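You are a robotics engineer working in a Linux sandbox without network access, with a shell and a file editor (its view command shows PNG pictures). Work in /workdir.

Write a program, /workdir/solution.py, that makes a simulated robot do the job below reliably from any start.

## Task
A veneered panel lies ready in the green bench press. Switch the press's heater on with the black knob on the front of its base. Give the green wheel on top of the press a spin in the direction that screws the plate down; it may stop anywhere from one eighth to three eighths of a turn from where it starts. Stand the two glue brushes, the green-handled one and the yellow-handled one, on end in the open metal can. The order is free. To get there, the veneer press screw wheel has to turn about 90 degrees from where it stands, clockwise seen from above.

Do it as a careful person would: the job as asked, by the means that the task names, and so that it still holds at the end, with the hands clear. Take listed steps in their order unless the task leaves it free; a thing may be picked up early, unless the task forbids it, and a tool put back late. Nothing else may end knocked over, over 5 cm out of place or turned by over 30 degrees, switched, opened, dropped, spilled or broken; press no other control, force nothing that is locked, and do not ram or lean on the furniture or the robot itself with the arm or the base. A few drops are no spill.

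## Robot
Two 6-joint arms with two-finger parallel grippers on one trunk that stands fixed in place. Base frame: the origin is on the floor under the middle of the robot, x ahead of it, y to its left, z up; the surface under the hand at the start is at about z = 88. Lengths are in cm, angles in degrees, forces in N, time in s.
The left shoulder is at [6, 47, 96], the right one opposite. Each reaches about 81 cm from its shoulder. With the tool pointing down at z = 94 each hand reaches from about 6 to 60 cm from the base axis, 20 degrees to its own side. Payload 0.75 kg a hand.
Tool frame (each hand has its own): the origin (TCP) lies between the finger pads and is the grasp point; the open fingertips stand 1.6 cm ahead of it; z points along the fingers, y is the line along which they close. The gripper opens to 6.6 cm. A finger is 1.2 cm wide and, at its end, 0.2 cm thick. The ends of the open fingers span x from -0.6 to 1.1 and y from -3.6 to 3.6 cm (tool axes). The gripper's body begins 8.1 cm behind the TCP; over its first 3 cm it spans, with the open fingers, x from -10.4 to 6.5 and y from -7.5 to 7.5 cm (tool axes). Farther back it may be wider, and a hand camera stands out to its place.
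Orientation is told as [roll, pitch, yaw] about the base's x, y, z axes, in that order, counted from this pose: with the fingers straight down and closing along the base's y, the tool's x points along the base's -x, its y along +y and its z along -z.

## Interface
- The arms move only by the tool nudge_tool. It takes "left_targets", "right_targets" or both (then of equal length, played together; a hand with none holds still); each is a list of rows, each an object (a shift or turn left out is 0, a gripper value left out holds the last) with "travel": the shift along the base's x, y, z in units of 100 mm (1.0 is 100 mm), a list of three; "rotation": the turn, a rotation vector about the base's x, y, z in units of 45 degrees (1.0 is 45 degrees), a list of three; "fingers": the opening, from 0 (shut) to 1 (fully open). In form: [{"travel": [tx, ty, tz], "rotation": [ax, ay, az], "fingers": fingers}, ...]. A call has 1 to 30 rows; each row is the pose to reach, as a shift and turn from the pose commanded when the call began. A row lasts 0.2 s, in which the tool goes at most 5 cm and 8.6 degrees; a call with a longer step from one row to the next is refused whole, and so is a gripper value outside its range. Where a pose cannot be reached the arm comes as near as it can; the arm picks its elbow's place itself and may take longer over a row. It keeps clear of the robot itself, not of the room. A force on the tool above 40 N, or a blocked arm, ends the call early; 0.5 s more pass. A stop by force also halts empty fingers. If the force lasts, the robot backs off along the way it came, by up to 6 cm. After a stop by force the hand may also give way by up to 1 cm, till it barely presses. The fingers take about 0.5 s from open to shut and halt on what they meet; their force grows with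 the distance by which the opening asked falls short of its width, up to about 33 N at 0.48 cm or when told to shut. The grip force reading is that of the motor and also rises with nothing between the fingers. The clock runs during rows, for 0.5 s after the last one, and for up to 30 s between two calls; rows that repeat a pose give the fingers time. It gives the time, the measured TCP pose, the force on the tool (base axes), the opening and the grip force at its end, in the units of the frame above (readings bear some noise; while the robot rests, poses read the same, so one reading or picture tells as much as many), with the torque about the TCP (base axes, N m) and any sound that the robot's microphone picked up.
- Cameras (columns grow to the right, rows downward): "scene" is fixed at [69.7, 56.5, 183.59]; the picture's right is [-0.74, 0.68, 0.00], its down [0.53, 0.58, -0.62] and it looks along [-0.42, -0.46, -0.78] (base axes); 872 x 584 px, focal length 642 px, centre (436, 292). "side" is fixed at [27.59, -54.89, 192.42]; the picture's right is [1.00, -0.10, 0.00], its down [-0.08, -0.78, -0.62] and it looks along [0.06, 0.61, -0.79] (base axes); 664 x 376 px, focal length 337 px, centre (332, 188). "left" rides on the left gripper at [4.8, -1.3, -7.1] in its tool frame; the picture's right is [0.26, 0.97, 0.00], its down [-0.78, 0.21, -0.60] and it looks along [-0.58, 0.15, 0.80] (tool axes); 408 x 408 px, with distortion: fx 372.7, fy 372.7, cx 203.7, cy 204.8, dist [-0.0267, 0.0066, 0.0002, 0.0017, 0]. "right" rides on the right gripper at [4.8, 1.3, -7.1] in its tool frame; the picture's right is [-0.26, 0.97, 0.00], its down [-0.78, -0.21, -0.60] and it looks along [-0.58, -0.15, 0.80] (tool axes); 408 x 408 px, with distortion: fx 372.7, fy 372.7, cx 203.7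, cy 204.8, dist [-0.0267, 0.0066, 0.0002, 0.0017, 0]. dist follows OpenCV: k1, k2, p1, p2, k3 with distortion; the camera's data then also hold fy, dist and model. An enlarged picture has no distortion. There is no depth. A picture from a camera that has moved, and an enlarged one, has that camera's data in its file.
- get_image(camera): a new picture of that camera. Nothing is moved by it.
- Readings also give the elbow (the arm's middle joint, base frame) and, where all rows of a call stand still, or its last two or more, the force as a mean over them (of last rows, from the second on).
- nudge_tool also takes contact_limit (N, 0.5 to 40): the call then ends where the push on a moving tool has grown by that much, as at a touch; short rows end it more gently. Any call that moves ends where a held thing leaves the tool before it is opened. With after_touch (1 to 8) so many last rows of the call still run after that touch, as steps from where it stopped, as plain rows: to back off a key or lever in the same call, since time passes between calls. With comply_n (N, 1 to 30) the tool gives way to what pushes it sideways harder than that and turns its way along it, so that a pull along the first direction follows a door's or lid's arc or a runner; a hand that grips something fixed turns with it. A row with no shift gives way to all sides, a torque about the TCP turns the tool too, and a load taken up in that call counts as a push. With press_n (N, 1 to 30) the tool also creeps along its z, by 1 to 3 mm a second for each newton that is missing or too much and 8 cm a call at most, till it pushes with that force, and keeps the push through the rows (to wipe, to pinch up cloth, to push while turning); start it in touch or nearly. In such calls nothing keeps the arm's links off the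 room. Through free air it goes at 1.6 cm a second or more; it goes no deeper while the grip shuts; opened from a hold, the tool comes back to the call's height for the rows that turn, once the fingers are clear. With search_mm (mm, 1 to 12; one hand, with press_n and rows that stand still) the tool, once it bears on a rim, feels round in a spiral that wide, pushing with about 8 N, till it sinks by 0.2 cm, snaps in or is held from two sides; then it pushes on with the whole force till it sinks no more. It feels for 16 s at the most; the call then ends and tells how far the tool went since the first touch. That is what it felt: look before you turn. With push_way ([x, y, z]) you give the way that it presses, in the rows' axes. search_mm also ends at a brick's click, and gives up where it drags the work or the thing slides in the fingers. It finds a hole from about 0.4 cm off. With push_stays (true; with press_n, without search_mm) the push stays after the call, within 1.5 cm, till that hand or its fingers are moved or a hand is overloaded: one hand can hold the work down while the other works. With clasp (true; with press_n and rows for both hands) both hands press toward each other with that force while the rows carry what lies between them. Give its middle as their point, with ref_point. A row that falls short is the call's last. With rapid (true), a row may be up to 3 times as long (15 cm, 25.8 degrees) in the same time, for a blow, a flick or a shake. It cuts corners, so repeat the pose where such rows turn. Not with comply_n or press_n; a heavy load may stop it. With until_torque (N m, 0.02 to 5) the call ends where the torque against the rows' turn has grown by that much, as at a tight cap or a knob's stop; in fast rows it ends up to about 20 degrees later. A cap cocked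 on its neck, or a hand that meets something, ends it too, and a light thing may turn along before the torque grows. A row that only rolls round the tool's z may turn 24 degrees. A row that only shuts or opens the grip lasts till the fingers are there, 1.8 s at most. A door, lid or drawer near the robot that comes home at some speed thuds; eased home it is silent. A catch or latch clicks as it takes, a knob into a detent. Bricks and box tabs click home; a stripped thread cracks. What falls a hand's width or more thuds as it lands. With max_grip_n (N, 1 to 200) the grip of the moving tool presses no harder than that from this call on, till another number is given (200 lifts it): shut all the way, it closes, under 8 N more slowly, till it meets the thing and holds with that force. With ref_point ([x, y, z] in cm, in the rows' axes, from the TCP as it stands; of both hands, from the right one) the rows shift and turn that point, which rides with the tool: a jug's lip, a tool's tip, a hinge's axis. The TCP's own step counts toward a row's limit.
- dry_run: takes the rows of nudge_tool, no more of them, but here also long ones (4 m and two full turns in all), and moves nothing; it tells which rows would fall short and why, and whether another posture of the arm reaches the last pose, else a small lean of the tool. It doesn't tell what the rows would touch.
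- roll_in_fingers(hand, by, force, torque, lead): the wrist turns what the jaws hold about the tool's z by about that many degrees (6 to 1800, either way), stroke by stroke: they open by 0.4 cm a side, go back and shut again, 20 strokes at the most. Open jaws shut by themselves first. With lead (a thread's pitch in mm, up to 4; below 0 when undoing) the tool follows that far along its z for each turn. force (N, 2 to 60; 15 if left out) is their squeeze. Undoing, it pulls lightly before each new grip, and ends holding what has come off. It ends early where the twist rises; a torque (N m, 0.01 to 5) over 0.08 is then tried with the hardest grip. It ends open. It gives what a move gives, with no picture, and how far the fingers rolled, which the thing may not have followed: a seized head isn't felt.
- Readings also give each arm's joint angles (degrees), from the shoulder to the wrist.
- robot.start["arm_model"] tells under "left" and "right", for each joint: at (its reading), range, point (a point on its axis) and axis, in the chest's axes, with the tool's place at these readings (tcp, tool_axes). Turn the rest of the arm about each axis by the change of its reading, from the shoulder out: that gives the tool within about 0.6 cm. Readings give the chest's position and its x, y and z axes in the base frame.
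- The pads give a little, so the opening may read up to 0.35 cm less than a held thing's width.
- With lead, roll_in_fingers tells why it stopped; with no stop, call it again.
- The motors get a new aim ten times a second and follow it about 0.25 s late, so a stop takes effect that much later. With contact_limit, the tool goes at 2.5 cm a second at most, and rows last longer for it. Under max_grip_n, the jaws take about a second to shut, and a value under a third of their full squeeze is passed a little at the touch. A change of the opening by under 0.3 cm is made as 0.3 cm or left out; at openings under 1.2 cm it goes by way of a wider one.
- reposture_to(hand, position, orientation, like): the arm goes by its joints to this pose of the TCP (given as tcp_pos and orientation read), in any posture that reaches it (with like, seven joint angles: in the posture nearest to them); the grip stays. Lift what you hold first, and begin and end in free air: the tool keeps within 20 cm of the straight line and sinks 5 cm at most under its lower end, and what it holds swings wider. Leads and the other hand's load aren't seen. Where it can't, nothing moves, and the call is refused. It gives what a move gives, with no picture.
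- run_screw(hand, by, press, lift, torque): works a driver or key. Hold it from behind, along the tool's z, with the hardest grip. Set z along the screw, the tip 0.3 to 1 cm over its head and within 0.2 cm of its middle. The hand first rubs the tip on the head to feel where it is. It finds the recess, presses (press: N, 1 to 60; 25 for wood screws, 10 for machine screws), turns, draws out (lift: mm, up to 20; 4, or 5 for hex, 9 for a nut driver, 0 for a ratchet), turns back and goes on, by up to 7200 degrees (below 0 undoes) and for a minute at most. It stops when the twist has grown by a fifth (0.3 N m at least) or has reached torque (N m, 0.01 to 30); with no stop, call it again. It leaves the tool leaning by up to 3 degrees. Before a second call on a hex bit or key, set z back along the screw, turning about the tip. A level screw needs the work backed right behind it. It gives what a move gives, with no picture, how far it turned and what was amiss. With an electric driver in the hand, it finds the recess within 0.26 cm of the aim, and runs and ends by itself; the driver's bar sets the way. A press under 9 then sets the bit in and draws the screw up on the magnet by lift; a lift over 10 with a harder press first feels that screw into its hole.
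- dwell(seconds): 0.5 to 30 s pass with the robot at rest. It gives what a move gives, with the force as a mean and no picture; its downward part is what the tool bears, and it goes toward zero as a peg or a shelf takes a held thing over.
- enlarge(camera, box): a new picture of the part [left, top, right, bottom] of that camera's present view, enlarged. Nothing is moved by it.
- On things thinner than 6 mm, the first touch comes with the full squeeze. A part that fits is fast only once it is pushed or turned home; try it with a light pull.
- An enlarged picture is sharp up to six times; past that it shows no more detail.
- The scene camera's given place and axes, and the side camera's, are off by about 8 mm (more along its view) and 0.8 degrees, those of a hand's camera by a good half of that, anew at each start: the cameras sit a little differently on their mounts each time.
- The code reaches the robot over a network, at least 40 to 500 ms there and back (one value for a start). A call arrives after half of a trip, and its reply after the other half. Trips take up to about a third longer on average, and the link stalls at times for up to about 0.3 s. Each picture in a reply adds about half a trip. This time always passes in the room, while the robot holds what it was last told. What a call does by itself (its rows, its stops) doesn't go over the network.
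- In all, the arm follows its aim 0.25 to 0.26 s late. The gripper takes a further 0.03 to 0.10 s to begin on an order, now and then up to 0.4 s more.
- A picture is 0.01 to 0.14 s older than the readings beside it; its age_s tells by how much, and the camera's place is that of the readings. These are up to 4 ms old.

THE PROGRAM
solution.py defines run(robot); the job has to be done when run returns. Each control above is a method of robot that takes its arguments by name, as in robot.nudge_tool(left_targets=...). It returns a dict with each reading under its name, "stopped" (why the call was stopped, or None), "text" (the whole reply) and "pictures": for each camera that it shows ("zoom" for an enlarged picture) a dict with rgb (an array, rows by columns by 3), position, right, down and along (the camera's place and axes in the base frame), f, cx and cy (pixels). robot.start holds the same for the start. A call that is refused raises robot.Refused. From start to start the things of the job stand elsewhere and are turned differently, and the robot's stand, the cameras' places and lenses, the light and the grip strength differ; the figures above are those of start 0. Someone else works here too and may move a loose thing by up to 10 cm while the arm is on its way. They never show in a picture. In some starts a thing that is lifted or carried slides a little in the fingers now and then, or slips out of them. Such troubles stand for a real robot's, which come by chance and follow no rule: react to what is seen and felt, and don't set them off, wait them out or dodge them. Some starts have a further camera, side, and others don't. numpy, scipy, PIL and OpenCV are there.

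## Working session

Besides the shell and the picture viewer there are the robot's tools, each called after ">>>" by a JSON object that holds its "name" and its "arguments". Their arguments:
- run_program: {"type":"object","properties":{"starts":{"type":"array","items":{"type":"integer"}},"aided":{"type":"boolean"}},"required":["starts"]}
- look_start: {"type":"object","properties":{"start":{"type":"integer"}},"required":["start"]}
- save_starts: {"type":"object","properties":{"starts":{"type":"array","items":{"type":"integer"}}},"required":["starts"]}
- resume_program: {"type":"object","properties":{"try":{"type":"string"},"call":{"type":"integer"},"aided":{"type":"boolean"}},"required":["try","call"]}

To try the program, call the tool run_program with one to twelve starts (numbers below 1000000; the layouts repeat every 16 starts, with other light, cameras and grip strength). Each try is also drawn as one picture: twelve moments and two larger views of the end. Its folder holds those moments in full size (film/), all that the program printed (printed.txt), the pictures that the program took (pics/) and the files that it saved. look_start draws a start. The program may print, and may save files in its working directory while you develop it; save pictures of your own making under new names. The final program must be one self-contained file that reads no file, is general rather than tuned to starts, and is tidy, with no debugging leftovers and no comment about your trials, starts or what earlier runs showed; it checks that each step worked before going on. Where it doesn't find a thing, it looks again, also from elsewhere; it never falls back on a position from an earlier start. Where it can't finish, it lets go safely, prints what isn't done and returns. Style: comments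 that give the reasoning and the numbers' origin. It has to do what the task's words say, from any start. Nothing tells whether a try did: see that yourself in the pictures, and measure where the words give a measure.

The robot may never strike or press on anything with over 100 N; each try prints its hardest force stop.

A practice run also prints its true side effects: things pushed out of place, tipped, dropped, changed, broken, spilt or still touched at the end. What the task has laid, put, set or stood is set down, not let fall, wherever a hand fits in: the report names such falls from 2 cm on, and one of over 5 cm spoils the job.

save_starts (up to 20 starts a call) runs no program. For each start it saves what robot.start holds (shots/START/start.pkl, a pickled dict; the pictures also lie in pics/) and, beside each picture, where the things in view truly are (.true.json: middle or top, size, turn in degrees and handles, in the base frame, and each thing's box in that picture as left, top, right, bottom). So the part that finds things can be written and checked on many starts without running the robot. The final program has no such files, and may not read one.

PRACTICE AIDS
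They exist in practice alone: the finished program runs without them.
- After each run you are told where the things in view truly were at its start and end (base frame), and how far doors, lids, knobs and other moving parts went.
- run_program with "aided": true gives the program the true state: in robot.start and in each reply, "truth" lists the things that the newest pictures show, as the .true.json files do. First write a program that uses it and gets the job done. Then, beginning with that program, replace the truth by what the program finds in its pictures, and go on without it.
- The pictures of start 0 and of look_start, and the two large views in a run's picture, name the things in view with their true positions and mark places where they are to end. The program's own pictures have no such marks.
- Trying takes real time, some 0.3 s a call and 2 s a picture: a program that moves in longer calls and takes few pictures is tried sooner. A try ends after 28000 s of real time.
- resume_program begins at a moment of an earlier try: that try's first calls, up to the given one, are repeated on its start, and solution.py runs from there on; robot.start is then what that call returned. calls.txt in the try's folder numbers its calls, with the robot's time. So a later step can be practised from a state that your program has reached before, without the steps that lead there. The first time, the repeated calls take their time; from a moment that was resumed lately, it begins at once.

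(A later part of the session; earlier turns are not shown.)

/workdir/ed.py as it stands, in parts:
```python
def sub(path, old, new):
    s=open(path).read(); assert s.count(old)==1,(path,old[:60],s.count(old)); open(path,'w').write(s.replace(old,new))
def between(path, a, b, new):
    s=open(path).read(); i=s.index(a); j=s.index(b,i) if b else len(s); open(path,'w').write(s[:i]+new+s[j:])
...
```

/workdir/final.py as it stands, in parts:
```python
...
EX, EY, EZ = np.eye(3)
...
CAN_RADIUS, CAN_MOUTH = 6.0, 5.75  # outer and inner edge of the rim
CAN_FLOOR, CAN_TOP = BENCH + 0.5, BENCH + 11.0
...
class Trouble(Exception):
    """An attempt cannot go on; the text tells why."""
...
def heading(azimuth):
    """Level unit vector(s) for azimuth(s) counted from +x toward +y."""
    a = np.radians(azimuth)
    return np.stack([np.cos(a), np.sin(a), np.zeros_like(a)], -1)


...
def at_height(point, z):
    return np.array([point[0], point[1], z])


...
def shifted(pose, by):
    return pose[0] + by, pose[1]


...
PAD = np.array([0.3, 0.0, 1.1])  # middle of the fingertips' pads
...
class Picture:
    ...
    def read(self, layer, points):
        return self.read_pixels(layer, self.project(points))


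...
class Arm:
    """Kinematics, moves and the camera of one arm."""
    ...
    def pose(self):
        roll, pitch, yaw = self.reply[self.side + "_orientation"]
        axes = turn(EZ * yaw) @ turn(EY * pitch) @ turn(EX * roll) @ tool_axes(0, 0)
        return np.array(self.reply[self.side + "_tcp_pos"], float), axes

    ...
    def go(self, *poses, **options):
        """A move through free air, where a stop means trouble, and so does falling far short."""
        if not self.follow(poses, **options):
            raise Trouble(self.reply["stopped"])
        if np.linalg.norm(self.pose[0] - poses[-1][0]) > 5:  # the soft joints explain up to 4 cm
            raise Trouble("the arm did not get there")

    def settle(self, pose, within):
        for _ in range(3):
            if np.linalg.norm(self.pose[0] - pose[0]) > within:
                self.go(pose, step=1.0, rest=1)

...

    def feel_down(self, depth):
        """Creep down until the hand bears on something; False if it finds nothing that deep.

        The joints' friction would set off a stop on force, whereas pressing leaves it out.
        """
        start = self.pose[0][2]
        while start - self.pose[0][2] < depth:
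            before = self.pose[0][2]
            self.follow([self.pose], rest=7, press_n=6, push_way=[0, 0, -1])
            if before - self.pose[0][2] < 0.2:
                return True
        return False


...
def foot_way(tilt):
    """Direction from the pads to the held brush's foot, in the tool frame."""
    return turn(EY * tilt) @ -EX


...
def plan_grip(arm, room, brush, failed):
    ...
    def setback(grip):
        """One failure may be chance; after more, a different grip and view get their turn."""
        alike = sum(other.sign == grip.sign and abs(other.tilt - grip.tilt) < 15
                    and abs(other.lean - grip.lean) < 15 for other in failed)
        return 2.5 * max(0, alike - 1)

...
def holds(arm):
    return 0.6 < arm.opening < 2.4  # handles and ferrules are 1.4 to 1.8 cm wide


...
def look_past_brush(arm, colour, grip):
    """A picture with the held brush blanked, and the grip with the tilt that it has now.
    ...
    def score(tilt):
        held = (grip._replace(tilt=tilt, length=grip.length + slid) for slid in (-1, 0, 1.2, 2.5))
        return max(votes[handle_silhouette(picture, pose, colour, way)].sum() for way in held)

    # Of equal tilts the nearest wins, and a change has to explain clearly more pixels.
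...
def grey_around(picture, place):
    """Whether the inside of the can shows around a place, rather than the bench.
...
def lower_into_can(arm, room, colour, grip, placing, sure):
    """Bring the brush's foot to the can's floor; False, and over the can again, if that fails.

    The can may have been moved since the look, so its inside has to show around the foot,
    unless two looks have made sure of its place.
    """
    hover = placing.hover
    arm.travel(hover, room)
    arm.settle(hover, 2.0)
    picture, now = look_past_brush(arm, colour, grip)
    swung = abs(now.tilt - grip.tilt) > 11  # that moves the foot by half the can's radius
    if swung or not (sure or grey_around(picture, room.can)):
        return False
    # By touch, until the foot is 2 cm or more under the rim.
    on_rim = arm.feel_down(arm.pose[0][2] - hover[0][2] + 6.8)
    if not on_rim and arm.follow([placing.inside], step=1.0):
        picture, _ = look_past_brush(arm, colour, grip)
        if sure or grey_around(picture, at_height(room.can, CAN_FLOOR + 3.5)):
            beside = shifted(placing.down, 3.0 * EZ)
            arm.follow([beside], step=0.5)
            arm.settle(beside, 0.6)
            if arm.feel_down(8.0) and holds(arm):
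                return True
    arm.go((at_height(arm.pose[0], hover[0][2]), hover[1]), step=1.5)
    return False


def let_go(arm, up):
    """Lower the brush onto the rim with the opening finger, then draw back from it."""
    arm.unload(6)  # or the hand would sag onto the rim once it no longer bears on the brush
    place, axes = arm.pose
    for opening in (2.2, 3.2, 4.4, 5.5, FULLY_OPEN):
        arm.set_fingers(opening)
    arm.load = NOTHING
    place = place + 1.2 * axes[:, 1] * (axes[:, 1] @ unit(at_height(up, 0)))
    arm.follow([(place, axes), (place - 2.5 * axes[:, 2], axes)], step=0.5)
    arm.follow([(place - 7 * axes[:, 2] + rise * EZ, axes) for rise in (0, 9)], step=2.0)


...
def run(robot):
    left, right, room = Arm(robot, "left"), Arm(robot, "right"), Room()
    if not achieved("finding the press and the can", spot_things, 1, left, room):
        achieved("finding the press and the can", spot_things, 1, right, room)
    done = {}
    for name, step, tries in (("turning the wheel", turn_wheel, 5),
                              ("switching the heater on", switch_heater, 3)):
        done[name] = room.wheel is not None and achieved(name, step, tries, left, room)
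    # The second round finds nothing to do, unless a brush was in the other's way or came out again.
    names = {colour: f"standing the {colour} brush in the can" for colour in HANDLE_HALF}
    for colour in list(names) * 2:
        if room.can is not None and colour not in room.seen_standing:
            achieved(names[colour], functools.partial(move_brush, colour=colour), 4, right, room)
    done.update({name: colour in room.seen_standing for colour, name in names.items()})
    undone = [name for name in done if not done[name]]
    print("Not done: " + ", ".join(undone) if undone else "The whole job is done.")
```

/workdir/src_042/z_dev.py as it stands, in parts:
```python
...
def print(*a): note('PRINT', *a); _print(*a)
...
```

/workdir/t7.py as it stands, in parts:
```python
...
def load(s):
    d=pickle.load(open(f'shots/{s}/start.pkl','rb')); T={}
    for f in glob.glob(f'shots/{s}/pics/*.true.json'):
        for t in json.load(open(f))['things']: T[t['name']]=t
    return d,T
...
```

```bash
cd /workdir && python3 - <<'E'
import pickle,numpy as np,collections
X=pickle.load(open('my/held2.pkl','rb')); TIL=np.arange(-10,125,2); SL=np.arange(-1.5,3.1,0.5)
for thr in ((80,0.02),(150,0.04),(200,0.06)):
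  for off in (8,12,16,20):
    n=collections.Counter()
    for x in X:
        if x['k']==1 or x['t']-off<-10: continue
        s=x['S'][:,(SL>=-1)&(SL<=2.5)].max(1); p=s[TIL==x['t']-off][0]; s2=s-abs(TIL-x['t']+off); i=s2.argmax()
        n[x['colour'][0],int(x['sign']),bool(s2[i]-p>thr[0]+thr[1]*s2[i])]+=1
    print(thr,off,sorted(n.items()))
E
```

```text
(80, 0.02) 8 [(('g', -1, True), 57), (('g', 1, False), 18), (('g', 1, True), 21), (('y', -1, True), 36), (('y', 1, False), 35), (('y', 1, True), 4)]
(80, 0.02) 12 [(('g', -1, True), 57), (('g', 1, False), 8), (('g', 1, True), 31), (('y', -1, True), 36), (('y', 1, False), 11), (('y', 1, True), 28)]
(80, 0.02) 16 [(('g', -1, True), 57), (('g', 1, False), 4), (('g', 1, True), 35), (('y', -1, True), 36), (('y', 1, False), 3), (('y', 1, True), 36)]
(80, 0.02) 20 [(('g', -1, True), 57), (('g', 1, False), 2), (('g', 1, True), 37), (('y', -1, True), 36), (('y', 1, True), 39)]
(150, 0.04) 8 [(('g', -1, False), 8), (('g', -1, True), 49), (('g', 1, False), 28), (('g', 1, True), 11), (('y', -1, False), 3), (('y', -1, True), 33), (('y', 1, False), 36), (('y', 1, True), 3)]
(150, 0.04) 12 [(('g', -1, True), 57), (('g', 1, False), 17), (('g', 1, True), 22), (('y', -1, True), 36), (('y', 1, False), 33), (('y', 1, True), 6)]
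(150, 0.04) 16 [(('g', -1, True), 57), (('g', 1, False), 6), (('g', 1, True), 33), (('y', -1, True), 36), (('y', 1, False), 10), (('y', 1, True), 29)]
(150, 0.04) 20 [(('g', -1, True), 57), (('g', 1, False), 4), (('g', 1, True), 35), (('y', -1, True), 36), (('y', 1, False), 3), (('y', 1, True), 36)]
(200, 0.06) 8 [(('g', -1, False), 21), (('g', -1, True), 36), (('g', 1, False), 33), (('g', 1, True), 6), (('y', -1, False), 11), (('y', -1, True), 25), (('y', 1, False), 39)]
(200, 0.06) 12 [(('g', -1, False), 3), (('g', -1, True), 54), (('g', 1, False), 29), (('g', 1, True), 10), (('y', -1, False), 3), (('y', -1, True), 33), (('y', 1, False), 36), (('y', 1, True), 3)]
(200, 0.06) 16 [(('g', -1, True), 57), (('g', 1, False), 16), (('g', 1, True), 23), (('y', -1, True), 36), (('y', 1, False), 32), (('y', 1, True), 7)]
(200, 0.06) 20 [(('g', -1, True), 57), (('g', 1, False), 6), (('g', 1, True), 33), (('y', -1, True), 36), (('y', 1, False), 9), (('y', 1, True), 30)]
```

```bash
cd /workdir && python3 - <<'E'
exec(open('ed.py').read())
sub(A,'''    def feel_down(self, depth):
        """Creep down until the hand bears on something; False if it finds nothing that deep.

        The joints' friction would set off a stop on force, whereas pressing leaves it out.
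        """''','''    def feel_down(self, depth, crawl=0.2):
        """Creep down until the hand bears on something; False if it finds nothing that deep.

        The joints' friction would set off a stop on force, whereas pressing leaves it out. In
        free air each push makes 1.7 cm or more; one that makes less than crawl is a touch.
        """''')
sub(A,"if before - self.pose[0][2] < 0.2:","if before - self.pose[0][2] < crawl:")
sub(B,'''        held = (grip._replace(tilt=tilt, length=grip.length + slid) for slid in (-1, 0, 1.2, 2.5))
''','''        held = (grip._replace(tilt=tilt, length=grip.length + slid)
                for slid in np.arange(-1.0, 3.1, 0.5))
''')
between(B,'''    # By touch, until the foot is 2 cm or more under the rim.''','''def let_go(''','''    # By touch, until the foot is 2 cm or more under the rim. On the rim the brush swings aside
    # between the pads, so the hand is only slowed, and the foot's place is then not known.
    on_rim = arm.feel_down(arm.pose[0][2] - hover[0][2] + 6.8, crawl=1.3)
    if not on_rim and arm.follow([placing.inside], step=1.0):
        picture, _ = look_past_brush(arm, colour, grip)
        if sure or grey_around(picture, at_height(room.can, CAN_FLOOR + 3.5)):
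            beside = shifted(placing.down, 3.0 * EZ)
            arm.follow([beside], step=0.5)
            arm.settle(beside, 0.6)
            if arm.feel_down(8.0) and holds(arm):
                return True
    arm.go((at_height(arm.pose[0], hover[0][2]), hover[1]), step=1.5)
    if on_rim:
        raise Trouble("its foot met the can's rim")
    return False


''')
sub(B,"return 2.5 * max(0, alike - 1)","return 1.5 * max(0, alike - 1)")
sub(B,"colour=colour), 4, right, room)","colour=colour), 5, right, room)")
E
./mk.sh final; awk 'length>100' solution.py
cat > x5.py <<'E'

_lower = lower_into_can
RIG = {'green': 1, 'yellow': 1}
def lower_into_can(arm, room, colour, grip, placing, sure):
    if RIG[colour]:
        RIG[colour] -= 1
        foot = placing.hover[0] + placing.hover[1] @ (PAD + grip.length * foot_way(grip.tilt))
        by = at_height(room.can + CAN_RADIUS * heading(placing.azimuth + (0 if colour == 'green' else 180)) - foot, 0)
        print('rig', colour, grip, by)
        placing = placing._replace(hover=shifted(placing.hover, by)); sure = True
    return _lower(arm, room, colour, grip, placing, sure)
_feel = Arm.follow
def follow(self, poses, *a, **k):
    z = self.pose[0][2]; r = _feel(self, poses, *a, **k)
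    if 'press_n' in k and z > 105: print('  feel %.1f %.2f' % (z, z - self.pose[0][2]))
    return r
Arm.follow = follow
def turn_wheel(arm, room): pass
def switch_heater(arm, room): pass
E
cat final.py x5.py > solution.py; grep -n "CAN_RADIUS *=\|CAN_RADIUS," final.py | head -3; sed -n 1,60p src/d_job.py
```

```text
1632 solution.py
28:CAN_RADIUS, CAN_MOUTH = 6.0, 5.75  # outer and inner edge of the rim
621:        return gap_to_cylinder(points, self.can, CAN_RADIUS, 0, CAN_TOP)
# -------------------------------------------------------------------------- the whole bench

def fixed_pictures(robot):
    return {name: Picture(robot.get_image(camera=name)["pictures"][name])
            for name in ("scene", "side") if name in robot.start["pictures"]}


def overviews(arm, room):
    """Pictures by camera: the fixed ones, these with the arm out of their way, then the hand's."""
    yield fixed_pictures(arm.robot)
    arm.travel(arm.home, room, FULLY_OPEN)
    yield fixed_pictures(arm.robot)
    for azimuth, tilt in ((35, 85), (10, 80), (55, 65)):
        # Over everything on the bench, and aside: straight ahead, the last joint is past its range.
        place = arm.shoulder + 34 * heading(arm.mirror * (azimuth - 25)) + 44 * EZ
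        arm.travel((place, overhand_axes(arm.mirror * azimuth, tilt)), room, FULLY_OPEN)
        yield {arm.side: arm.look()}


def agreed(findings, least_score):
    """Mean of the best-scoring place and of those that agree with it, or None."""
    best, best_score = max(findings, key=lambda entry: entry[1])
    if best_score < least_score:
        return None
    return np.mean([place for place, score in findings
                    if score >= least_score and level_distance(place, best) < 7], 0)


def spot_can(pictures, room):
    """Search all over the bench within reach for the can's dark mouth, and note its rough place."""
    can = agreed([find_circle(picture, "dark", np.array([48.0, -5.0, CAN_TOP]), 36,
                              CAN_MOUTH - 0.5, CAN_MOUTH + 0.2)
                  for picture in pictures.values()], 0.55)
    if can is not None:
        room.move_can(can)


def spot_things(arm, room):
    """Rough places of the press and the can, which the arms have to keep clear of."""
    for pictures in overviews(arm, room):
        if room.wheel is None:
            room.wheel = agreed([spot_wheel(picture) for picture in pictures.values()], 0.3)
        if room.can is None:
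            spot_can(pictures, room)
        if room.wheel is not None and room.can is not None:
            return
    raise Trouble("the press is not seen" if room.wheel is None else "the can is not seen")


# --------------------------------------------------------------------------------- the wheel

def wheel_state(arm, room):
    """Azimuth of the wheel's handle, and how far clockwise it has come since it was first seen."""
    arm.park(room)  # near the wheel, the dark hand could pass for the handle
    for pictures in overviews(arm, room):
        azimuth = crank_azimuth(pictures.values())
        if azimuth is not None:
            if room.crank_start is None:
                room.crank_start = azimuth
            return azimuth, wrap(room.crank_start - azimuth)
```

>>> {"name": "run_program", "arguments": {"starts": [189,2,7]}}

```text
start 189: the program ran to its end; ended at 222 s after 140 calls; force stops 0; side effects: none; picture: runs/047_start189/film.png
truly, at the start (base frame, cm): veneer press heater switch middle [56.8, 36.0, 91.6], turned to -0.0 degrees (shut 0.0, open 90.0); veneer press screw wheel middle [72.7, 23.0, 122.3], turned to 0.0 degrees (shut 0.0, open 1800.0); glue brush middle [43.7, -18.7, 88.6], turned 180.0 degrees; boiler can middle [43.0, -3.7, 93.5], turned 53.0 degrees; hide glue brush middle [60.2, -37.7, 88.6], turned -86.0 degrees; glue rag middle [45.3, -44.7, 88.3], its own corners [[36.9, -52.5, 88.4], [52.6, -53.0, 88.3], [53.4, -37.3, 88.3], [37.7, -36.8, 88.4]], 100% lying open
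truly, at the end (base frame, cm): veneer press heater switch middle [56.8, 36.0, 91.6], turned to -0.0 degrees (shut 0.0, open 90.0); veneer press screw wheel middle [72.7, 23.0, 122.3], turned to 0.0 degrees (shut 0.0, open 1800.0); glue brush middle [38.4, -4.3, 98.0], turned -160.0 degrees; boiler can middle [42.5, -2.7, 93.5], turned 59.0 degrees; hide glue brush middle [45.1, -3.2, 96.3], turned -39.0 degrees; glue rag middle [45.3, -44.7, 88.3], its own corners [[36.9, -52.5, 88.4], [52.6, -53.0, 88.3], [53.4, -37.3, 88.3], [37.7, -36.8, 88.4]], 100% lying open
truly, parts that move: veneer press heater switch turns from 0 (shut) to 90 (open) degrees: -0 at the start, -0 to -0 on the way, -0 at the end; veneer press screw wheel turns from 0 (shut) to 1800 (open) degrees: 0 at the start, 0 to 0 on the way, 0 at the end; veneer press platen slides from 0 (shut) to 40 (open) mm: 0 at the start, 0 to 0 on the way, 0 at the end; palm sander pad turns from 0 (shut) to 360 (open) degrees: -0 at the start, -0 to -0 on the way, -0 at the end
rig green Grip(sign=1, length=14.5, tilt=30, lean=0, slope=np.float64(1.1035540501027943)) [-1.58258111  5.80908229  0.        ]
  feel 117.8 3.17
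  feel 114.7 0.58
Trouble in standing the green brush in the can: its foot met the can's rim
  feel 118.0 2.87
  feel 115.2 2.79
  feel 112.4 2.34
  feel 105.9 1.23
rig yellow Grip(sign=1, length=14.5, tilt=10, lean=-10, slope=np.float64(0.4297627247472144)) [ 0.12996315 -6.36205551  0.        ]
  feel 118.4 2.14
  feel 116.3 2.27
  feel 114.0 2.44
  feel 111.6 2.50
  feel 105.7 1.94
The whole job is done.

start 2: the program ran to its end; ended at 346 s after 197 calls; force stops 0; side effects: none; picture: runs/047_start2/film.png
truly, at the start (base frame, cm): veneer press heater switch middle [56.8, 36.0, 91.6], turned to -0.0 degrees (shut 0.0, open 90.0); veneer press screw wheel middle [72.7, 23.0, 122.3], turned to 0.0 degrees (shut 0.0, open 1800.0); glue brush middle [49.5, -16.2, 88.6], turned 153.0 degrees; boiler can middle [47.4, -0.9, 93.5], turned -84.0 degrees; hide glue brush middle [53.1, -27.0, 88.6], turned 178.0 degrees; glue rag middle [45.3, -44.7, 88.3], its own corners [[36.9, -52.5, 88.4], [52.6, -53.0, 88.3], [53.4, -37.3, 88.3], [37.7, -36.8, 88.4]], 100% lying open
truly, at the end (base frame, cm): veneer press heater switch middle [56.8, 36.0, 91.6], turned to -0.0 degrees (shut 0.0, open 90.0); veneer press screw wheel middle [72.7, 23.0, 122.3], turned to 0.0 degrees (shut 0.0, open 1800.0); glue brush middle [43.5, -0.8, 97.9], turned -175.0 degrees; boiler can middle [47.7, -0.9, 93.5], turned -86.0 degrees; hide glue brush middle [52.0, -2.2, 98.1], turned -20.0 degrees; glue rag middle [45.3, -44.7, 88.3], its own corners [[36.9, -52.5, 88.4], [52.6, -53.0, 88.3], [53.4, -37.3, 88.3], [37.7, -36.8, 88.4]], 100% lying open
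truly, parts that move: veneer press heater switch turns from 0 (shut) to 90 (open) degrees: -0 at the start, -0 to -0 on the way, -0 at the end; veneer press screw wheel turns from 0 (shut) to 1800 (open) degrees: 0 at the start, 0 to 0 on the way, 0 at the end; veneer press platen slides from 0 (shut) to 40 (open) mm: 0 at the start, 0 to 0 on the way, 0 at the end; clamp cupboard door turns from 0 (shut) to 100 (open) degrees: 0 at the start, 0 to 0 on the way, 0 at the end
Trouble in standing the green brush in the can: it does not lie where it was seen
rig green Grip(sign=1, length=14.5, tilt=30, lean=10, slope=np.float64(1.1035540501027943)) [0.21753321 6.01686624 0.        ]
  feel 119.2 3.91
  feel 115.3 0.06
Trouble in standing the green brush in the can: its foot met the can's rim
  feel 118.9 2.20
  feel 116.7 2.39
  feel 114.3 2.15
  feel 112.2 2.52
  feel 105.3 0.81
rig yellow Grip(sign=1, length=14.5, tilt=20, lean=0, slope=np.float64(0.8595254494944288)) [-2.72400752 -5.3693373   0.        ]
  feel 118.8 1.97
  feel 116.8 2.23
  feel 114.5 1.92
  feel 112.6 0.03
Trouble in standing the yellow brush in the can: its foot met the can's rim
  feel 118.6 2.39
  feel 116.2 2.21
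  feel 114.0 2.17
  feel 111.8 2.48
  feel 105.6 1.92
The whole job is done.

start 7: the program ran to its end; ended at 380 s after 209 calls; force stops 0; side effects: boiler can was pushed out of place; picture: runs/047_start7/film.png
truly, at the start (base frame, cm): veneer press heater switch middle [56.8, 36.0, 91.6], turned to -0.0 degrees (shut 0.0, open 90.0); veneer press screw wheel middle [72.7, 23.0, 122.3], turned to 0.0 degrees (shut 0.0, open 1800.0); glue brush middle [55.3, -19.0, 88.6], turned 0.0 degrees; boiler can middle [42.8, -1.7, 93.5], turned 55.0 degrees; hide glue brush middle [58.7, -28.1, 88.6], turned -169.0 degrees; glue rag middle [45.3, -44.7, 88.3], its own corners [[36.9, -52.5, 88.4], [52.6, -53.0, 88.3], [53.4, -37.3, 88.3], [37.7, -36.8, 88.4]], 100% lying open
truly, at the end (base frame, cm): veneer press heater switch middle [56.8, 36.0, 91.6], turned to -0.0 degrees (shut 0.0, open 90.0); veneer press screw wheel middle [72.7, 23.0, 122.3], turned to 0.0 degrees (shut 0.0, open 1800.0); glue brush middle [38.1, 8.9, 96.2], turned -70.0 degrees; boiler can middle [39.3, 7.0, 93.5], turned 51.0 degrees; hide glue brush middle [40.7, 5.0, 96.5], turned -78.0 degrees; glue rag middle [45.3, -44.7, 88.3], its own corners [[36.9, -52.5, 88.4], [52.6, -53.0, 88.3], [53.4, -37.3, 88.3], [37.7, -36.8, 88.4]], 100% lying open
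truly, parts that move: veneer press heater switch turns from 0 (shut) to 90 (open) degrees: -0 at the start, -0 to -0 on the way, -0 at the end; veneer press screw wheel turns from 0 (shut) to 1800 (open) degrees: 0 at the start, 0 to 0 on the way, 0 at the end; veneer press platen slides from 0 (shut) to 40 (open) mm: 0 at the start, 0 to 0 on the way, 0 at the end; brad tacker safety nose slides from 0 (shut) to 4 (open) mm: -0 at the start, -0 to -0 on the way, -0 at the end
rig green Grip(sign=-1, length=14.5, tilt=20, lean=0, slope=np.float64(0.8595254494944288)) [-1.63412433  5.79479401  0.        ]
  feel 119.5 2.85
  feel 116.7 2.89
  feel 113.8 0.58
Trouble in standing the green brush in the can: its foot met the can's rim
  feel 119.8 3.20
  feel 116.6 2.91
  feel 113.7 2.61
  feel 106.0 1.15
rig yellow Grip(sign=1, length=14.5, tilt=30, lean=0, slope=np.float64(1.1035540501027943)) [ 0.15096721 -5.65549009  0.        ]
  feel 118.6 2.26
  feel 116.3 2.47
  feel 113.9 2.12
  feel 111.7 2.41
  feel 106.0 1.95
Trouble in standing the yellow brush in the can: it is not seen standing in the can
  feel 119.1 2.57
  feel 116.5 2.69
  feel 113.8 2.28
  feel 111.5 1.70
  feel 105.3 1.64
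The whole job is done.
```

```bash
cd /workdir && ./mk.sh final && cat src/a_head.py src/b_vision.py
```

```text
1632 solution.py
"""Turn the veneer press's wheel, switch its heater on and stand two glue brushes in the can.

The fixed cameras are a few centimetres off at the bench, and the hand lies up to 2 cm and
6 degrees from where its motors read it. So the fixed cameras only tell where to look. Each
grasp is aimed with the hand's own camera, from nearly the posture of the grasp, where the same
error lies on camera and fingers and drops out. Heights are found by touch.

Lengths are in cm, angles in degrees. A pose is (place of the TCP, matrix of the tool's axes).
"""
import functools
import operator
from collections import namedtuple

import cv2
import numpy as np

EX, EY, EZ = np.eye(3)
RATING = operator.itemgetter(0)  # candidates are kept as (score or cost, thing)
BENCH = 88.0  # from the task

# Sizes of the things, measured in enlarged pictures.
WHEEL_Z, RIM_RADIUS, RIM_TUBE = 122.3, 10.2, 0.8  # middle line and half thickness of the rim
CRANK_RADIUS, CRANK_HEIGHT = 7.2, 5.5  # the wheel's black handle: from the hub, over the rim
KNOB_FROM_WHEEL = np.array([-15.0, 13.0, -30.7])  # to the middle of the knob's white plate
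PLATE_HALF = 2.5
KNOB_FRONT = 2.7  # the knob's bar stands out this far from the plate
KNOB_ON = 45.0  # the pointer stands at -45 for off and at its stop, +45, for on
CAN_RADIUS, CAN_MOUTH = 6.0, 5.75  # outer and inner edge of the rim
CAN_FLOOR, CAN_TOP = BENCH + 0.5, BENCH + 11.0
BRUSH_LENGTH, HANDLE_LENGTH = 19.5, 13.0  # then 3 cm of ferrule and 3.5 cm of bristles
BRUSH_Z = BENCH + 0.6  # axis of a lying brush
HANDLE_HALF = {"green": 0.70, "yellow": 0.80}  # half the handles' widths
HANDLE_LEVEL = {"green": 0.15, "yellow": 0.7}  # a handle's layer is above this, wood's is below
HANDLE_HEIGHT, HANDLE_ROUND = 1.0, 0.35  # and the radius of their edges


class Trouble(Exception):
    """An attempt cannot go on; the text tells why."""


# ---------------------------------------------------------------------------------- geometry

def turn(vector):
    """Matrix of a rotation vector in degrees."""
    return cv2.Rodrigues(np.radians(np.asarray(vector, float)))[0]


def turn_between(start, end):
    """Rotation vector, in degrees, that takes one set of axes to another."""
    return np.degrees(cv2.Rodrigues(end @ start.T)[0].ravel())


def unit(vectors):
    return vectors / np.linalg.norm(vectors, axis=-1, keepdims=True)


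def heading(azimuth):
    """Level unit vector(s) for azimuth(s) counted from +x toward +y."""
    a = np.radians(azimuth)
    return np.stack([np.cos(a), np.sin(a), np.zeros_like(a)], -1)


def azimuth_of(vector):
    return np.degrees(np.arctan2(vector[1], vector[0]))


def wrap(angle):
    return (angle + 180) % 360 - 180


def at_height(point, z):
    return np.array([point[0], point[1], z])


def level_distance(a, b):
    return np.hypot(a[0] - b[0], a[1] - b[1])


def tool_axes(azimuth, tilt):
    """Fingers tilted from straight down toward an azimuth, the camera on their near side."""
    return turn(EZ * azimuth) @ turn(-EY * tilt) @ np.diag([-1.0, 1.0, -1.0])


def overhand_axes(azimuth, tilt):
    """The same with the camera on the far side, which is on top of tilted fingers."""
    return tool_axes(azimuth, tilt) @ turn(EZ * 180)


def carried(pose, points):
    """Base-frame places of points that are given in the tool frame."""
    return pose[0] + points @ pose[1].T


def shifted(pose, by):
    return pose[0] + by, pose[1]


def lattice(xs, ys, zs):
    return np.array([(x, y, z) for x in xs for y in ys for z in zs], float)


def raster(centre, across, down, reach, step):
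    """A square raster of points in the plane that two unit vectors span."""
    ticks = np.arange(-reach, reach + step / 2, step)
    return centre + ticks[None, :, None] * across + ticks[:, None, None] * down


# ------------------------------------------------------------------------- shape of the hand

# Sections of a finger as (z, x from, x to, y from, y to; y from its pad), and the hull of rail,
# camera, motor and wrist: from the task's figures and from pictures of the hand.
FINGER = ((1.6, -0.2, 0.85, 0.0, 0.15), (-0.5, -0.9, 1.3, 0.1, 0.95), (-2.5, -1.5, 1.9, 0.3, 1.8),
          (-5.0, -2.4, 2.7, 0.5, 2.6))
HAND_BODY = np.concatenate([
    lattice((-1.8, 2.0), np.linspace(-7.5, 7.5, 7), (-8.1, -10.8)),
    lattice((4.8, 6.5), (-2.5, 0.0, 2.5), (-7.0, -9.0)),
    lattice((-10.4,), (-2.2, 2.2), (-9.5,)), lattice((-11.8,), (-2.2, 2.2), (-12.0,)),
    lattice((-7.0,), (-2.2, 2.2), (-11.3, -14.0)),
    lattice((-4.0, 3.0), (-3.5, 3.5), (-14.0, -18.0, -22.0))])
FULLY_OPEN = 6.6
PAD = np.array([0.3, 0.0, 1.1])  # middle of the fingertips' pads


def finger_points(opening, side):
    return np.array([(x, side * (opening / 2 + out), z) for z, x0, x1, y0, y1 in FINGER
                     for x in (x0, x1) for out in (y0, y1)])


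@functools.lru_cache(None)
def hand_points(opening):
    return np.concatenate([finger_points(opening, 1), finger_points(opening, -1), HAND_BODY])


# ---------------------------------------------------------------------------------- pictures

class Picture:
    """One picture with its camera. Whatever is read outside it or behind the hand is NaN."""

    def __init__(self, data, shift=0.0):
        self.data = data
        self.eye = np.asarray(data["position"], float) + shift
        self.axes = np.array([data["right"], data["down"], data["along"]], float)
        # In logarithms, exposure and colour cast only add constants, which contrasts cancel.
        rgb = np.asarray(data["rgb"], np.float32)
        red, green, blue = np.moveaxis(np.log(rgb + 15), -1, 0)
        bright = np.log(rgb.mean(2) + 20)
        self.layers = {"bright": bright, "dark": -bright,
                       "green": green - np.maximum(red, blue),
                       "yellow": np.minimum(red, green) - blue,
                       "warm": red - blue,
                       "hollow": blue - red - 0.3 * bright,
                       "wood": rgb[..., 0] - rgb[..., 2]}

    def project(self, points):
        data = self.data
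        local = (points - self.eye) @ self.axes.T
        depth = np.where(local[..., 2] > 0.5, local[..., 2], np.nan)
        x, y = local[..., 0] / depth, local[..., 1] / depth
        if data.get("dist") is not None:
            k1, k2, p1, p2, k3 = data["dist"]
            r = np.minimum(x * x + y * y, 1.0)  # the polynomial folds back far outside the view
            radial = 1 + r * (k1 + r * (k2 + r * k3))
            x, y = (x * radial + 2 * p1 * x * y + p2 * (r + 2 * x * x),
                    y * radial + p1 * (r + 2 * y * y) + 2 * p2 * x * y)
        focal_y = data.get("fy") or data["f"]
        return np.stack([data["cx"] + data["f"] * x, data["cy"] + focal_y * y], -1) - 0.5

    def silhouette(self, points, margin=0):
        """Mask of the pixels that the convex hull of some points covers."""
        pixels = self.project(points)
        pixels = pixels[~np.isnan(pixels[:, 0])].round().astype(np.int32)
        mask = np.zeros(self.layers["bright"].shape, np.uint8)
        if len(pixels):
            cv2.fillConvexPoly(mask, cv2.convexHull(pixels), 1)
        return cv2.dilate(mask, np.ones((2 * margin + 1,) * 2, np.uint8)) > 0

    def hide(self, points):
        """Blank what lies behind the convex hull of some points."""
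        mask = self.silhouette(points, 4)
        for layer in self.layers.values():
            layer[mask] = np.nan

    def read_pixels(self, layer, pixels):
        rows = np.nan_to_num(pixels, nan=-9.0).astype(np.float32).reshape(-1, pixels.shape[-2], 2)
        values = cv2.remap(self.layers[layer], rows, None, cv2.INTER_LINEAR,
                           borderMode=cv2.BORDER_CONSTANT, borderValue=float("nan"))
        return values.reshape(pixels.shape[:-1])

    def read(self, layer, points):
        return self.read_pixels(layer, self.project(points))


def seen_mean(values, least=0.3):
    """Mean over the last axis of what is in view, made small where little of it is."""
    return np.nansum(values, -1) / np.maximum((~np.isnan(values)).sum(-1),
                                              least * values.shape[-1])


def camera_shift(views):
    """How far a hand camera sits from its given place, in the tool frame.

    Pictures of the open, dark fingers tell it: their edges, moved by the right amount, have
    the brighter side outward all along. Three ever finer rasters are searched.
    """
    tip = np.array([[0.85, 3.45, 1.6], [0.85, 3.3, 1.6], [-0.17, 3.3, 1.6]])
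    edges = ((tip[0] + [0.45, 0.78, -2.0], tip[0]), (tip[1], tip[2]),
             (tip[2], tip[2] + [-0.81, 0.23, -2.5]))
    points = np.concatenate([np.linspace(a, b, 14)[1:-1] for a, b in edges])
    ways = np.repeat([unit(b - a) for a, b in edges], 12, 0)
    points, ways = np.r_[points, points * [1, -1, 1]], np.r_[ways, -ways * [1, -1, 1]]
    shift = np.zeros(3)
    for reach, count, gap in ((1.0, 21, 4.0), (0.12, 13, 1.5), (0.02, 7, 1.5)):
        ticks = np.linspace(-reach, reach, count)
        score = 0.0
        for picture, pose in views:
            tried = shift + lattice(ticks, ticks, 2 * ticks) @ views[0][0].axes @ views[0][1][1]
            along = (picture.project(carried(pose, points + 0.05 * ways))
                     - picture.project(carried(pose, points)))
            inward = unit(along[:, ::-1] * [1, -1]) * gap
            pixels = picture.project(carried(pose, points - tried[:, None]))
            contrast = (picture.read_pixels("bright", pixels - inward)
                        - picture.read_pixels("bright", pixels + inward))
            score = score + np.tanh(np.nan_to_num(contrast)).mean(1)
        shift = tried[score.argmax()]
    return shift


def fit_outline(picture, layer, model, spread, reaches, least_step):
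    """Move a model until its outline lies on the edges where a layer falls off outward.

    model(x) gives points on the middle line of the thing's edge, their tangents (anticlockwise
    as seen) and the edge's radius. x starts at zero and is drawn back to it by `spread`, its
    standard deviations. Each round looks `reach` cm to both sides of the outline.
    Returns x and, for each point, 1 if it lies on an edge, 0 if not, NaN if it is out of view.
    """
    def outline(x):
        points, tangents, radius = model(x)
        outward = unit(np.cross(points - picture.eye, tangents))
        return points + np.reshape(radius, (-1, 1)) * outward, outward

    spread = np.asarray(spread, float)
    x = np.zeros(len(spread))
    ticks = np.linspace(-1, 1, 41)
    for reach in reaches:
        points, outward = outline(x)
        pixels = picture.project(points)
        normal = picture.project(points + np.reshape(reach, (-1, 1)) * outward) - pixels
        span = np.maximum(np.linalg.norm(normal, axis=1), 5.0)
        normal = np.nan_to_num(unit(normal))
        profile = picture.read_pixels(
            layer, pixels[:, None] + ticks[:, None] * (normal * span[:, None])[:, None])
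        steps = np.nan_to_num(profile[:, :-8] - profile[:, 8:])
        peak = steps.max(1, keepdims=True)
        near_peak = abs(np.arange(33) - steps.argmax(1)[:, None]) < 8
        weights = np.clip(steps - 0.6 * peak, 0, None) * near_peak + 1e-9
        edges = pixels + normal * (span * (weights @ ticks[4:-4]) / weights.sum(1))[:, None]
        in_view = ~np.isnan(profile[:, 16:25]).any(1)
        used = in_view & (peak[:, 0] > least_step)

        def misses(tried):
            return np.nan_to_num(((picture.project(outline(tried)[0]) - edges) * normal).sum(1))

        for _ in range(5):  # Gauss-Newton; far-off edges belong to other things and count less
            miss = misses(x)
            slopes = np.stack([misses(x + d) - miss for d in np.diag(spread) * 1e-3]) * 1e3
            trust = used / (1 + (miss / np.nan_to_num(0.2 * span, nan=1.0)) ** 2)
            x = x - spread * np.linalg.solve((slopes * trust) @ slopes.T + np.eye(len(x)),
                                             (slopes * trust) @ miss + x / spread)
    return x, np.where(in_view, used & (abs(misses(x)) < 2.0), np.nan)


def best_shift(picture, layer, inside, outside, shifts):
    """The shift of a pattern at which a layer is higher inside than outside at most points."""
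    contrast = (picture.read(layer, inside + shifts[:, None])
                - picture.read(layer, outside + shifts[:, None]))
    score = seen_mean(np.tanh(4 * contrast), 0.5)
    return shifts[score.argmax()], score.max()


def find_circle(picture, layer, guess, reach, inner, outer):
    """Middle and score of the best level circle at the guess's height."""
    ring = heading(np.arange(0, 360, 7.5))
    for step in (0.45, 0.1):
        centres = raster(guess, EX, EY, reach, step).reshape(-1, 3)
        guess, score = best_shift(picture, layer, inner * ring, outer * ring, centres)
        reach = 1.5 * step
    return guess, score


def fit_ring(picture, layer, guess, radius, tube, error):
    """Middle of a ring that looks level but for the camera's error, and what shows of it."""
    angles = np.arange(0, 360, 5.0)

    def model(x):
        tilt = turn([x[3], x[4], 0]).T
        return guess + x[:3] + radius * heading(angles) @ tilt, heading(angles + 90) @ tilt, tube

    x, found = fit_outline(picture, layer, model, (3, 3, error / 2, error, error),
                           (1.2, 0.7, 0.4, 0.3), 0.15)
    return guess + x[:3], found


# --------------------------------------------------------------------- the things in pictures

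def find_can(picture, guess, reach):
    """Middle of the can's mouth in a hand's picture, or None.

    Its inside is greyer and darker than what lies around it. It may seem 3 cm too high or low.
    """
    best = (0.65, None)
    for rise in (0.0, -2.0, 2.0):
        centre, _ = find_circle(picture, "hollow", guess + rise * EZ, reach,
                                CAN_MOUTH - 0.5, CAN_MOUTH + 0.7)
        centre, found = fit_ring(picture, "dark", centre, CAN_MOUTH, 0.0, 3.0)
        if np.nansum(found) >= 12 and abs(centre[2] - guess[2]) < 4.5:
            score = seen_mean(found, 0.22) + np.nansum(found) / 500
            best = max(best, (score, centre), key=RATING)
    return best[1]


def spot_wheel(picture):
    """Middle and score of the best green disc of the wheel's size, anywhere within reach."""
    return find_circle(picture, "green", np.array([55.0, 5.0, WHEEL_Z]), 38,
                       RIM_RADIUS + 0.2, RIM_RADIUS + 1.7)


def crank_scores(picture):
    """For each degree of azimuth about the hub: how well the wheel's handle shows there, 0 to 1."""
    centre, score = spot_wheel(picture)
    if score < 0.3:
        return np.zeros(360)
    centre, _ = fit_ring(picture, "green", centre, RIM_RADIUS, RIM_TUBE, 1.0)
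    # The handle is a dark post with brighter flanks. Its top may blend into a dark floor, so it
    # is the bright disc in front of its foot that tells where it stands along the line of sight.
    feet = centre + CRANK_RADIUS * heading(np.arange(360.0))[:, None]
    posts = feet + np.linspace(0.6, CRANK_HEIGHT - 0.3, 10)[:, None] * EZ
    across = unit(np.cross(posts - picture.eye, EZ))
    left, inner_left, inner_right, right = (picture.read("bright", posts + out * across)
                                            for out in (-1.4, -0.35, 0.35, 1.4))
    post = seen_mean(np.tanh(2 * np.minimum(left - inner_left, right - inner_right)), 0.8)
    downward = unit(np.cross(feet - picture.eye, across[:, :1]))
    foot = (picture.read("bright", feet + np.array([[0.9], [1.2]]) * downward)
            - picture.read("bright", feet - np.array([[0.3], [0.6]]) * downward))
    return np.clip(post, 0, 1) * (0.6 + 0.4 * seen_mean(np.tanh(2 * foot)))


def crank_azimuth(pictures):
    """Azimuth of the wheel's handle that fits all these pictures best, or None."""
    score = sum(crank_scores(picture) for picture in pictures)
    if score.max() < 0.3:
        return None
    apart = wrap(np.arange(360.0) - score.argmax())
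    weights = np.clip(score - 0.7 * score.max(), 0, None) * (abs(apart) < 25)
    return score.argmax() + weights @ apart / weights.sum()


def find_crank(picture, guess, reach):
    """Foot of the wheel's handle as the hand sees it from the side, or None."""
    heights = np.linspace(0.7, CRANK_HEIGHT - 0.6, 12)
    radii = np.interp(heights, (0, 3.2), (0.6, 0.9))  # it is slimmer at the foot
    left = unit(np.cross(EZ, guess - picture.eye))
    ends = np.array([-0.3, 0.0, 0.3])[:, None] * left
    post = np.concatenate([heights[:, None] * EZ, heights[:, None] * EZ,
                           CRANK_HEIGHT * EZ + ends, ends])
    counts = (12, 12, 3, 3)
    outward = np.repeat([left, -left, EZ, -EZ], counts, 0)
    radius = np.r_[radii, radii, np.full(6, 0.1)]
    edge = post + radius[:, None] * outward
    ticks = np.arange(-reach, reach + 0.1, 0.3)
    shifts = lattice(ticks[::4], ticks, ticks) @ np.array([np.cross(left, EZ), left, EZ])
    foot, _ = best_shift(picture, "dark", edge - 0.35 * outward, edge + 0.35 * outward,
                         guess + shifts)
    tangents = np.repeat([-EZ, EZ, left, -left], counts, 0)

    def model(x):
        lean = turn(x[3] * np.cross(left, EZ)).T
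        return foot + x[:3] + post @ lean, tangents @ lean, radius

    x, found = fit_outline(picture, "dark", model, (2, 2, 2, 4), (0.6, 0.4, 0.25), 0.2)
    return foot + x[:3] if seen_mean(found, 0.5) > 0.7 else None


def find_plate(picture, guess, axes):
    """Middle and axes (x into the press) of the white square behind the knob, or None."""
    plane = raster(guess, axes[:, 1], axes[:, 2], 9.0, 0.1)
    view = picture.read("bright", plane)
    if np.isnan(view).mean() > 0.95:
        return None
    view = np.where(np.isnan(view), np.nanmedian(view), view).astype(np.float32)
    matches = []
    for scale in np.arange(0.75, 1.35, 0.05):  # the plate may be nearer or farther than thought
        half = int(32 * scale)
        v, u = np.mgrid[-half:half + 1, -half:half + 1] * 0.1 / scale
        pattern = (np.maximum(abs(u), abs(v)) < PLATE_HALF) & (np.hypot(u, v) > 1.5)
        _, match, _, (column, row) = cv2.minMaxLoc(
            cv2.matchTemplate(view, pattern.astype(np.float32), cv2.TM_CCOEFF_NORMED))
        sight = plane[row + half, column + half] - picture.eye
        matches.append((match, picture.eye + sight / scale))
    centre = max(matches, key=RATING)[1]
    outward = np.repeat([EY, -EY, EZ, -EZ], 24, 0)
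    tangents = np.cross(outward, EX)
    square = PLATE_HALF * (outward + np.tile(np.linspace(-0.92, 0.92, 24), 4)[:, None] * tangents)

    def model(x):
        tried = turn(x[3:]) @ axes
        return centre + x[:3] + square @ tried.T, tangents @ tried.T, 0.0

    x, found = fit_outline(picture, "bright", model, (2, 2, 2, 4, 4, 4), (0.5, 0.25, 0.15), 0.2)
    return (centre + x[:3], turn(x[3:]) @ axes) if np.nansum(found) >= 45 else None


def pointer_angle(picture, plate, axes):
    """Angle of the white line on the knob's bar, clockwise from straight up, or None."""
    angles = np.arange(-70.0, 71.0)
    way = np.array([turn(axes[:, 0] * angle) @ axes[:, 2] for angle in angles])[:, None]
    line = plate - KNOB_FRONT * axes[:, 0] + np.linspace(0.35, 0.85, 6)[:, None] * way
    aside = 0.27 * np.cross(way, axes[:, 0])
    flanks = (picture.read("bright", line + aside) + picture.read("bright", line - aside)) / 2
    score = seen_mean(picture.read("bright", line) - flanks, 1.0)
    weights = np.clip(score - 0.7 * score.max(), 0, None)
    return weights @ angles / weights.sum() if score.max() > 0.5 else None


Brush = namedtuple("Brush", "centre way")  # way: unit vector from the handle toward the bristles


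def brush_points(brush):
    return brush.centre + np.linspace(-0.5, 0.5, 14)[:, None] * BRUSH_LENGTH * brush.way


def reversed_brush(brush):
    """The same handle with the bristles at its other end."""
    return Brush(brush.centre - (BRUSH_LENGTH - HANDLE_LENGTH) * brush.way, -brush.way)


def pointed_brush(picture, brush):
    """The brush with its bristles at the ferrule's end, and how sure that is, from 0 to 2.

    The grey ferrule is some 0.45 less warm than the wood beside it; past the butt there is only
    wood. Either end tells the direction, and an end that is hidden has no vote.
    """
    along = HANDLE_LENGTH - BRUSH_LENGTH / 2 + np.linspace(0.5, 2.5, 9)[:, None]
    aside = 2.0 * np.cross(EZ, brush.way)
    votes = []
    for centre, way in (brush, reversed_brush(brush)):
        ferrule = centre + 0.4 * EZ + along * way
        wood = np.fmax(picture.read("warm", ferrule + aside), picture.read("warm", ferrule - aside))
        votes.append(seen_mean(np.sign(wood - picture.read("warm", ferrule) - 0.2), 1.0))
    return (brush if votes[0] >= votes[1] else reversed_brush(brush)), abs(votes[0] - votes[1])


def spot_brush(picture, colour, guess, reach):
    """The best strip of a handle's size and colour on the bench, as a rough Brush and a score."""
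    step = 0.3
    plane = raster(guess, EX, EY, reach + HANDLE_LENGTH / 2, step)
    view = picture.read(colour, plane)
    in_view = (~np.isnan(view)).astype(np.float32)
    view = np.nan_to_num(view)
    v, u = np.mgrid[-25:26, -25:26] * step
    best = (-np.inf, guess, EX)
    for way in heading(np.arange(0, 180, 4.0)):
        along, across = u * way[0] + v * way[1], v * way[0] - u * way[1]
        means = []
        for offset in (-1.8, 1.8, 0.0):
            strip = (np.clip((HANDLE_LENGTH / 2 - abs(along)) / step + 0.5, 0, 1)
                     * np.clip((0.45 - abs(across - offset)) / step + 0.5, 0, 1))
            strip = (strip / strip.sum()).astype(np.float32)
            total, share = (cv2.filter2D(image, -1, strip, borderType=cv2.BORDER_CONSTANT)
                            for image in (view, in_view))
            means.append(np.where(share > 0.4, total / np.maximum(share, 0.4), np.nan))
        # Weighted by the share in view, the strip does not slip under a finger or off the picture.
        score = np.nan_to_num(means[2] - np.maximum(means[0], means[1])) * (0.7 + 0.3 * share)
        if score.max() > best[0]:
            best = (score.max(), plane.reshape(-1, 3)[score.argmax()], way)
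    score, middle, way = best
    brush = Brush(middle + (BRUSH_LENGTH - HANDLE_LENGTH) / 2 * way, way)
    return pointed_brush(picture, brush)[0], score


def fit_handle(picture, colour, rough, spread):
    """The Brush that fits the handle's outline, or None unless both sides and an end show.

    The handle is a box with rounded edges: an inner box, grown by the rounding's radius.
    spread tells how free it is in x, y, z, azimuth, slope and half its width.
    """
    stations = np.linspace(1.2, HANDLE_LENGTH - 0.8, 16)[:, None] - BRUSH_LENGTH / 2
    offsets = np.linspace(-0.25, 0.25, 6)[:, None]
    counts = (16, 16, 6, 6)

    def placed(x):
        rise = rough.way[2] + np.radians(x[4])
        return Brush(start + x[:3], unit(heading(azimuth_of(rough.way) + x[3]) + rise * EZ))

    def model(x):
        centre, way = placed(x)
        left = unit(np.cross(EZ, way))
        half = HANDLE_HALF[colour] + x[5] - HANDLE_ROUND
        up = (HANDLE_HEIGHT / 2 - HANDLE_ROUND) * EZ

        def edge(middle, outward, depth):
            """The inner box's upper or lower edge, whichever stands out as seen."""
            middle = middle + depth * outward
            return middle - up * np.tanh(((picture.eye - middle) @ outward))[:, None]

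        sides = [edge(centre + stations * way, side * left, half) for side in (-1, 1)]
        butt = edge(centre + offsets * left, -way, BRUSH_LENGTH / 2 - HANDLE_ROUND)
        neck = centre + (HANDLE_LENGTH - BRUSH_LENGTH / 2) * way + 0.5 * EZ + offsets * left
        return (np.concatenate(sides + [butt, neck]),
                np.repeat([way, -way, -left, left], counts, 0),
                np.repeat([HANDLE_ROUND] * 3 + [0.0], counts))

    reaches = [np.repeat(sides_and_ends, (32, 12))
               for sides_and_ends in ((1.2, 2.5), (0.7, 1.5), (0.5, 0.8), (0.4, 0.4))]
    # A shaded flank is richer in colour than the top, and can lure the outline to one side.
    for aside in (0.0, 0.45, -0.45):
        start = rough.centre + aside * np.cross(EZ, rough.way)
        x, found = fit_outline(picture, colour, model, spread, reaches, 0.12)
        end_shows = max(seen_mean(found[32:38], 1.0), seen_mean(found[38:], 1.0)) > 0.6
        if end_shows and seen_mean(found[:32], 0.3) > 0.75 and abs(x[5]) < 4 * spread[5]:
            return placed(x)
    return None


def fit_brush(picture, colour, rough):
    """The brush that lies on the bench near a rough place, or None.

    The handle's size tells its distance. If that fails or puts it farther from the bench than the
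    hand's own error explains, it may have rolled onto its narrow side or be partly washed out.
    Then its width is left free, and the bench's height tells the distance.
    """
    brush = fit_handle(picture, colour, rough, (3, 3, 1.5, 10, 3, 0.03))
    if brush is not None and -1.8 < brush.centre[2] - BRUSH_Z < 3:
        return brush
    sight = rough.centre - picture.eye
    centre = picture.eye + sight * (BRUSH_Z + 0.4 - picture.eye[2]) / sight[2]
    level = Brush(centre, unit(at_height(rough.way, 0)))
    return fit_handle(picture, colour, level, (3, 3, 0.1, 10, 1, 0.2))


def find_standing(picture, colour, can):
    """The brush of that colour that stands on the can's floor and leans on its rim, or None.

    All places of the foot and of the touch on the rim are tried, with either end down. The
    handle's colour has to show inside the can, which a brush that lies near it cannot do.
    """
    floor = raster(np.zeros(3), EX, EY, 5.0, 0.5).reshape(-1, 3)
    feet = at_height(can, can[2] + CAN_FLOOR - CAN_TOP) + floor[np.linalg.norm(floor, axis=1) < 5.1]
    along = np.linspace(0.6, HANDLE_LENGTH - 0.6, 14)[:, None]
    best = (0.0, None)
    for rest in can + (CAN_MOUTH - 0.7) * heading(np.arange(0, 360, 4.0)):
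        up = unit(rest - feet)
        for sign, handle in ((-1, along), (1, BRUSH_LENGTH - along)):
            points = feet[:, None] + handle * up[:, None]
            sight = points - picture.eye
            aside = 1.4 * unit(np.cross(sight, up[:, None]))
            flanks = np.fmax(picture.read(colour, points + aside),
                             picture.read(colour, points - aside))
            excess = picture.read(colour, points) - np.fmax(flanks + 0.12, HANDLE_LEVEL[colour])
            # What lies under the rim shows only through the mouth.
            crossing = picture.eye + sight * (can[2] - picture.eye[2]) / sight[..., 2:]
            under = points[..., 2] < can[2]
            hidden = under & (np.linalg.norm(crossing - can, axis=-1) > CAN_MOUTH)
            matches = np.where(hidden, np.nan, np.tanh(8 * excess))
            score = np.nansum(matches, 1) * (np.nansum(matches * under, 1) > 1.5)
            if score.max() > best[0]:
                k = score.argmax()
                best = score.max(), Brush(feet[k] + BRUSH_LENGTH / 2 * up[k], -sign * up[k])
    return best[1] if best[0] > 4.5 else None
```

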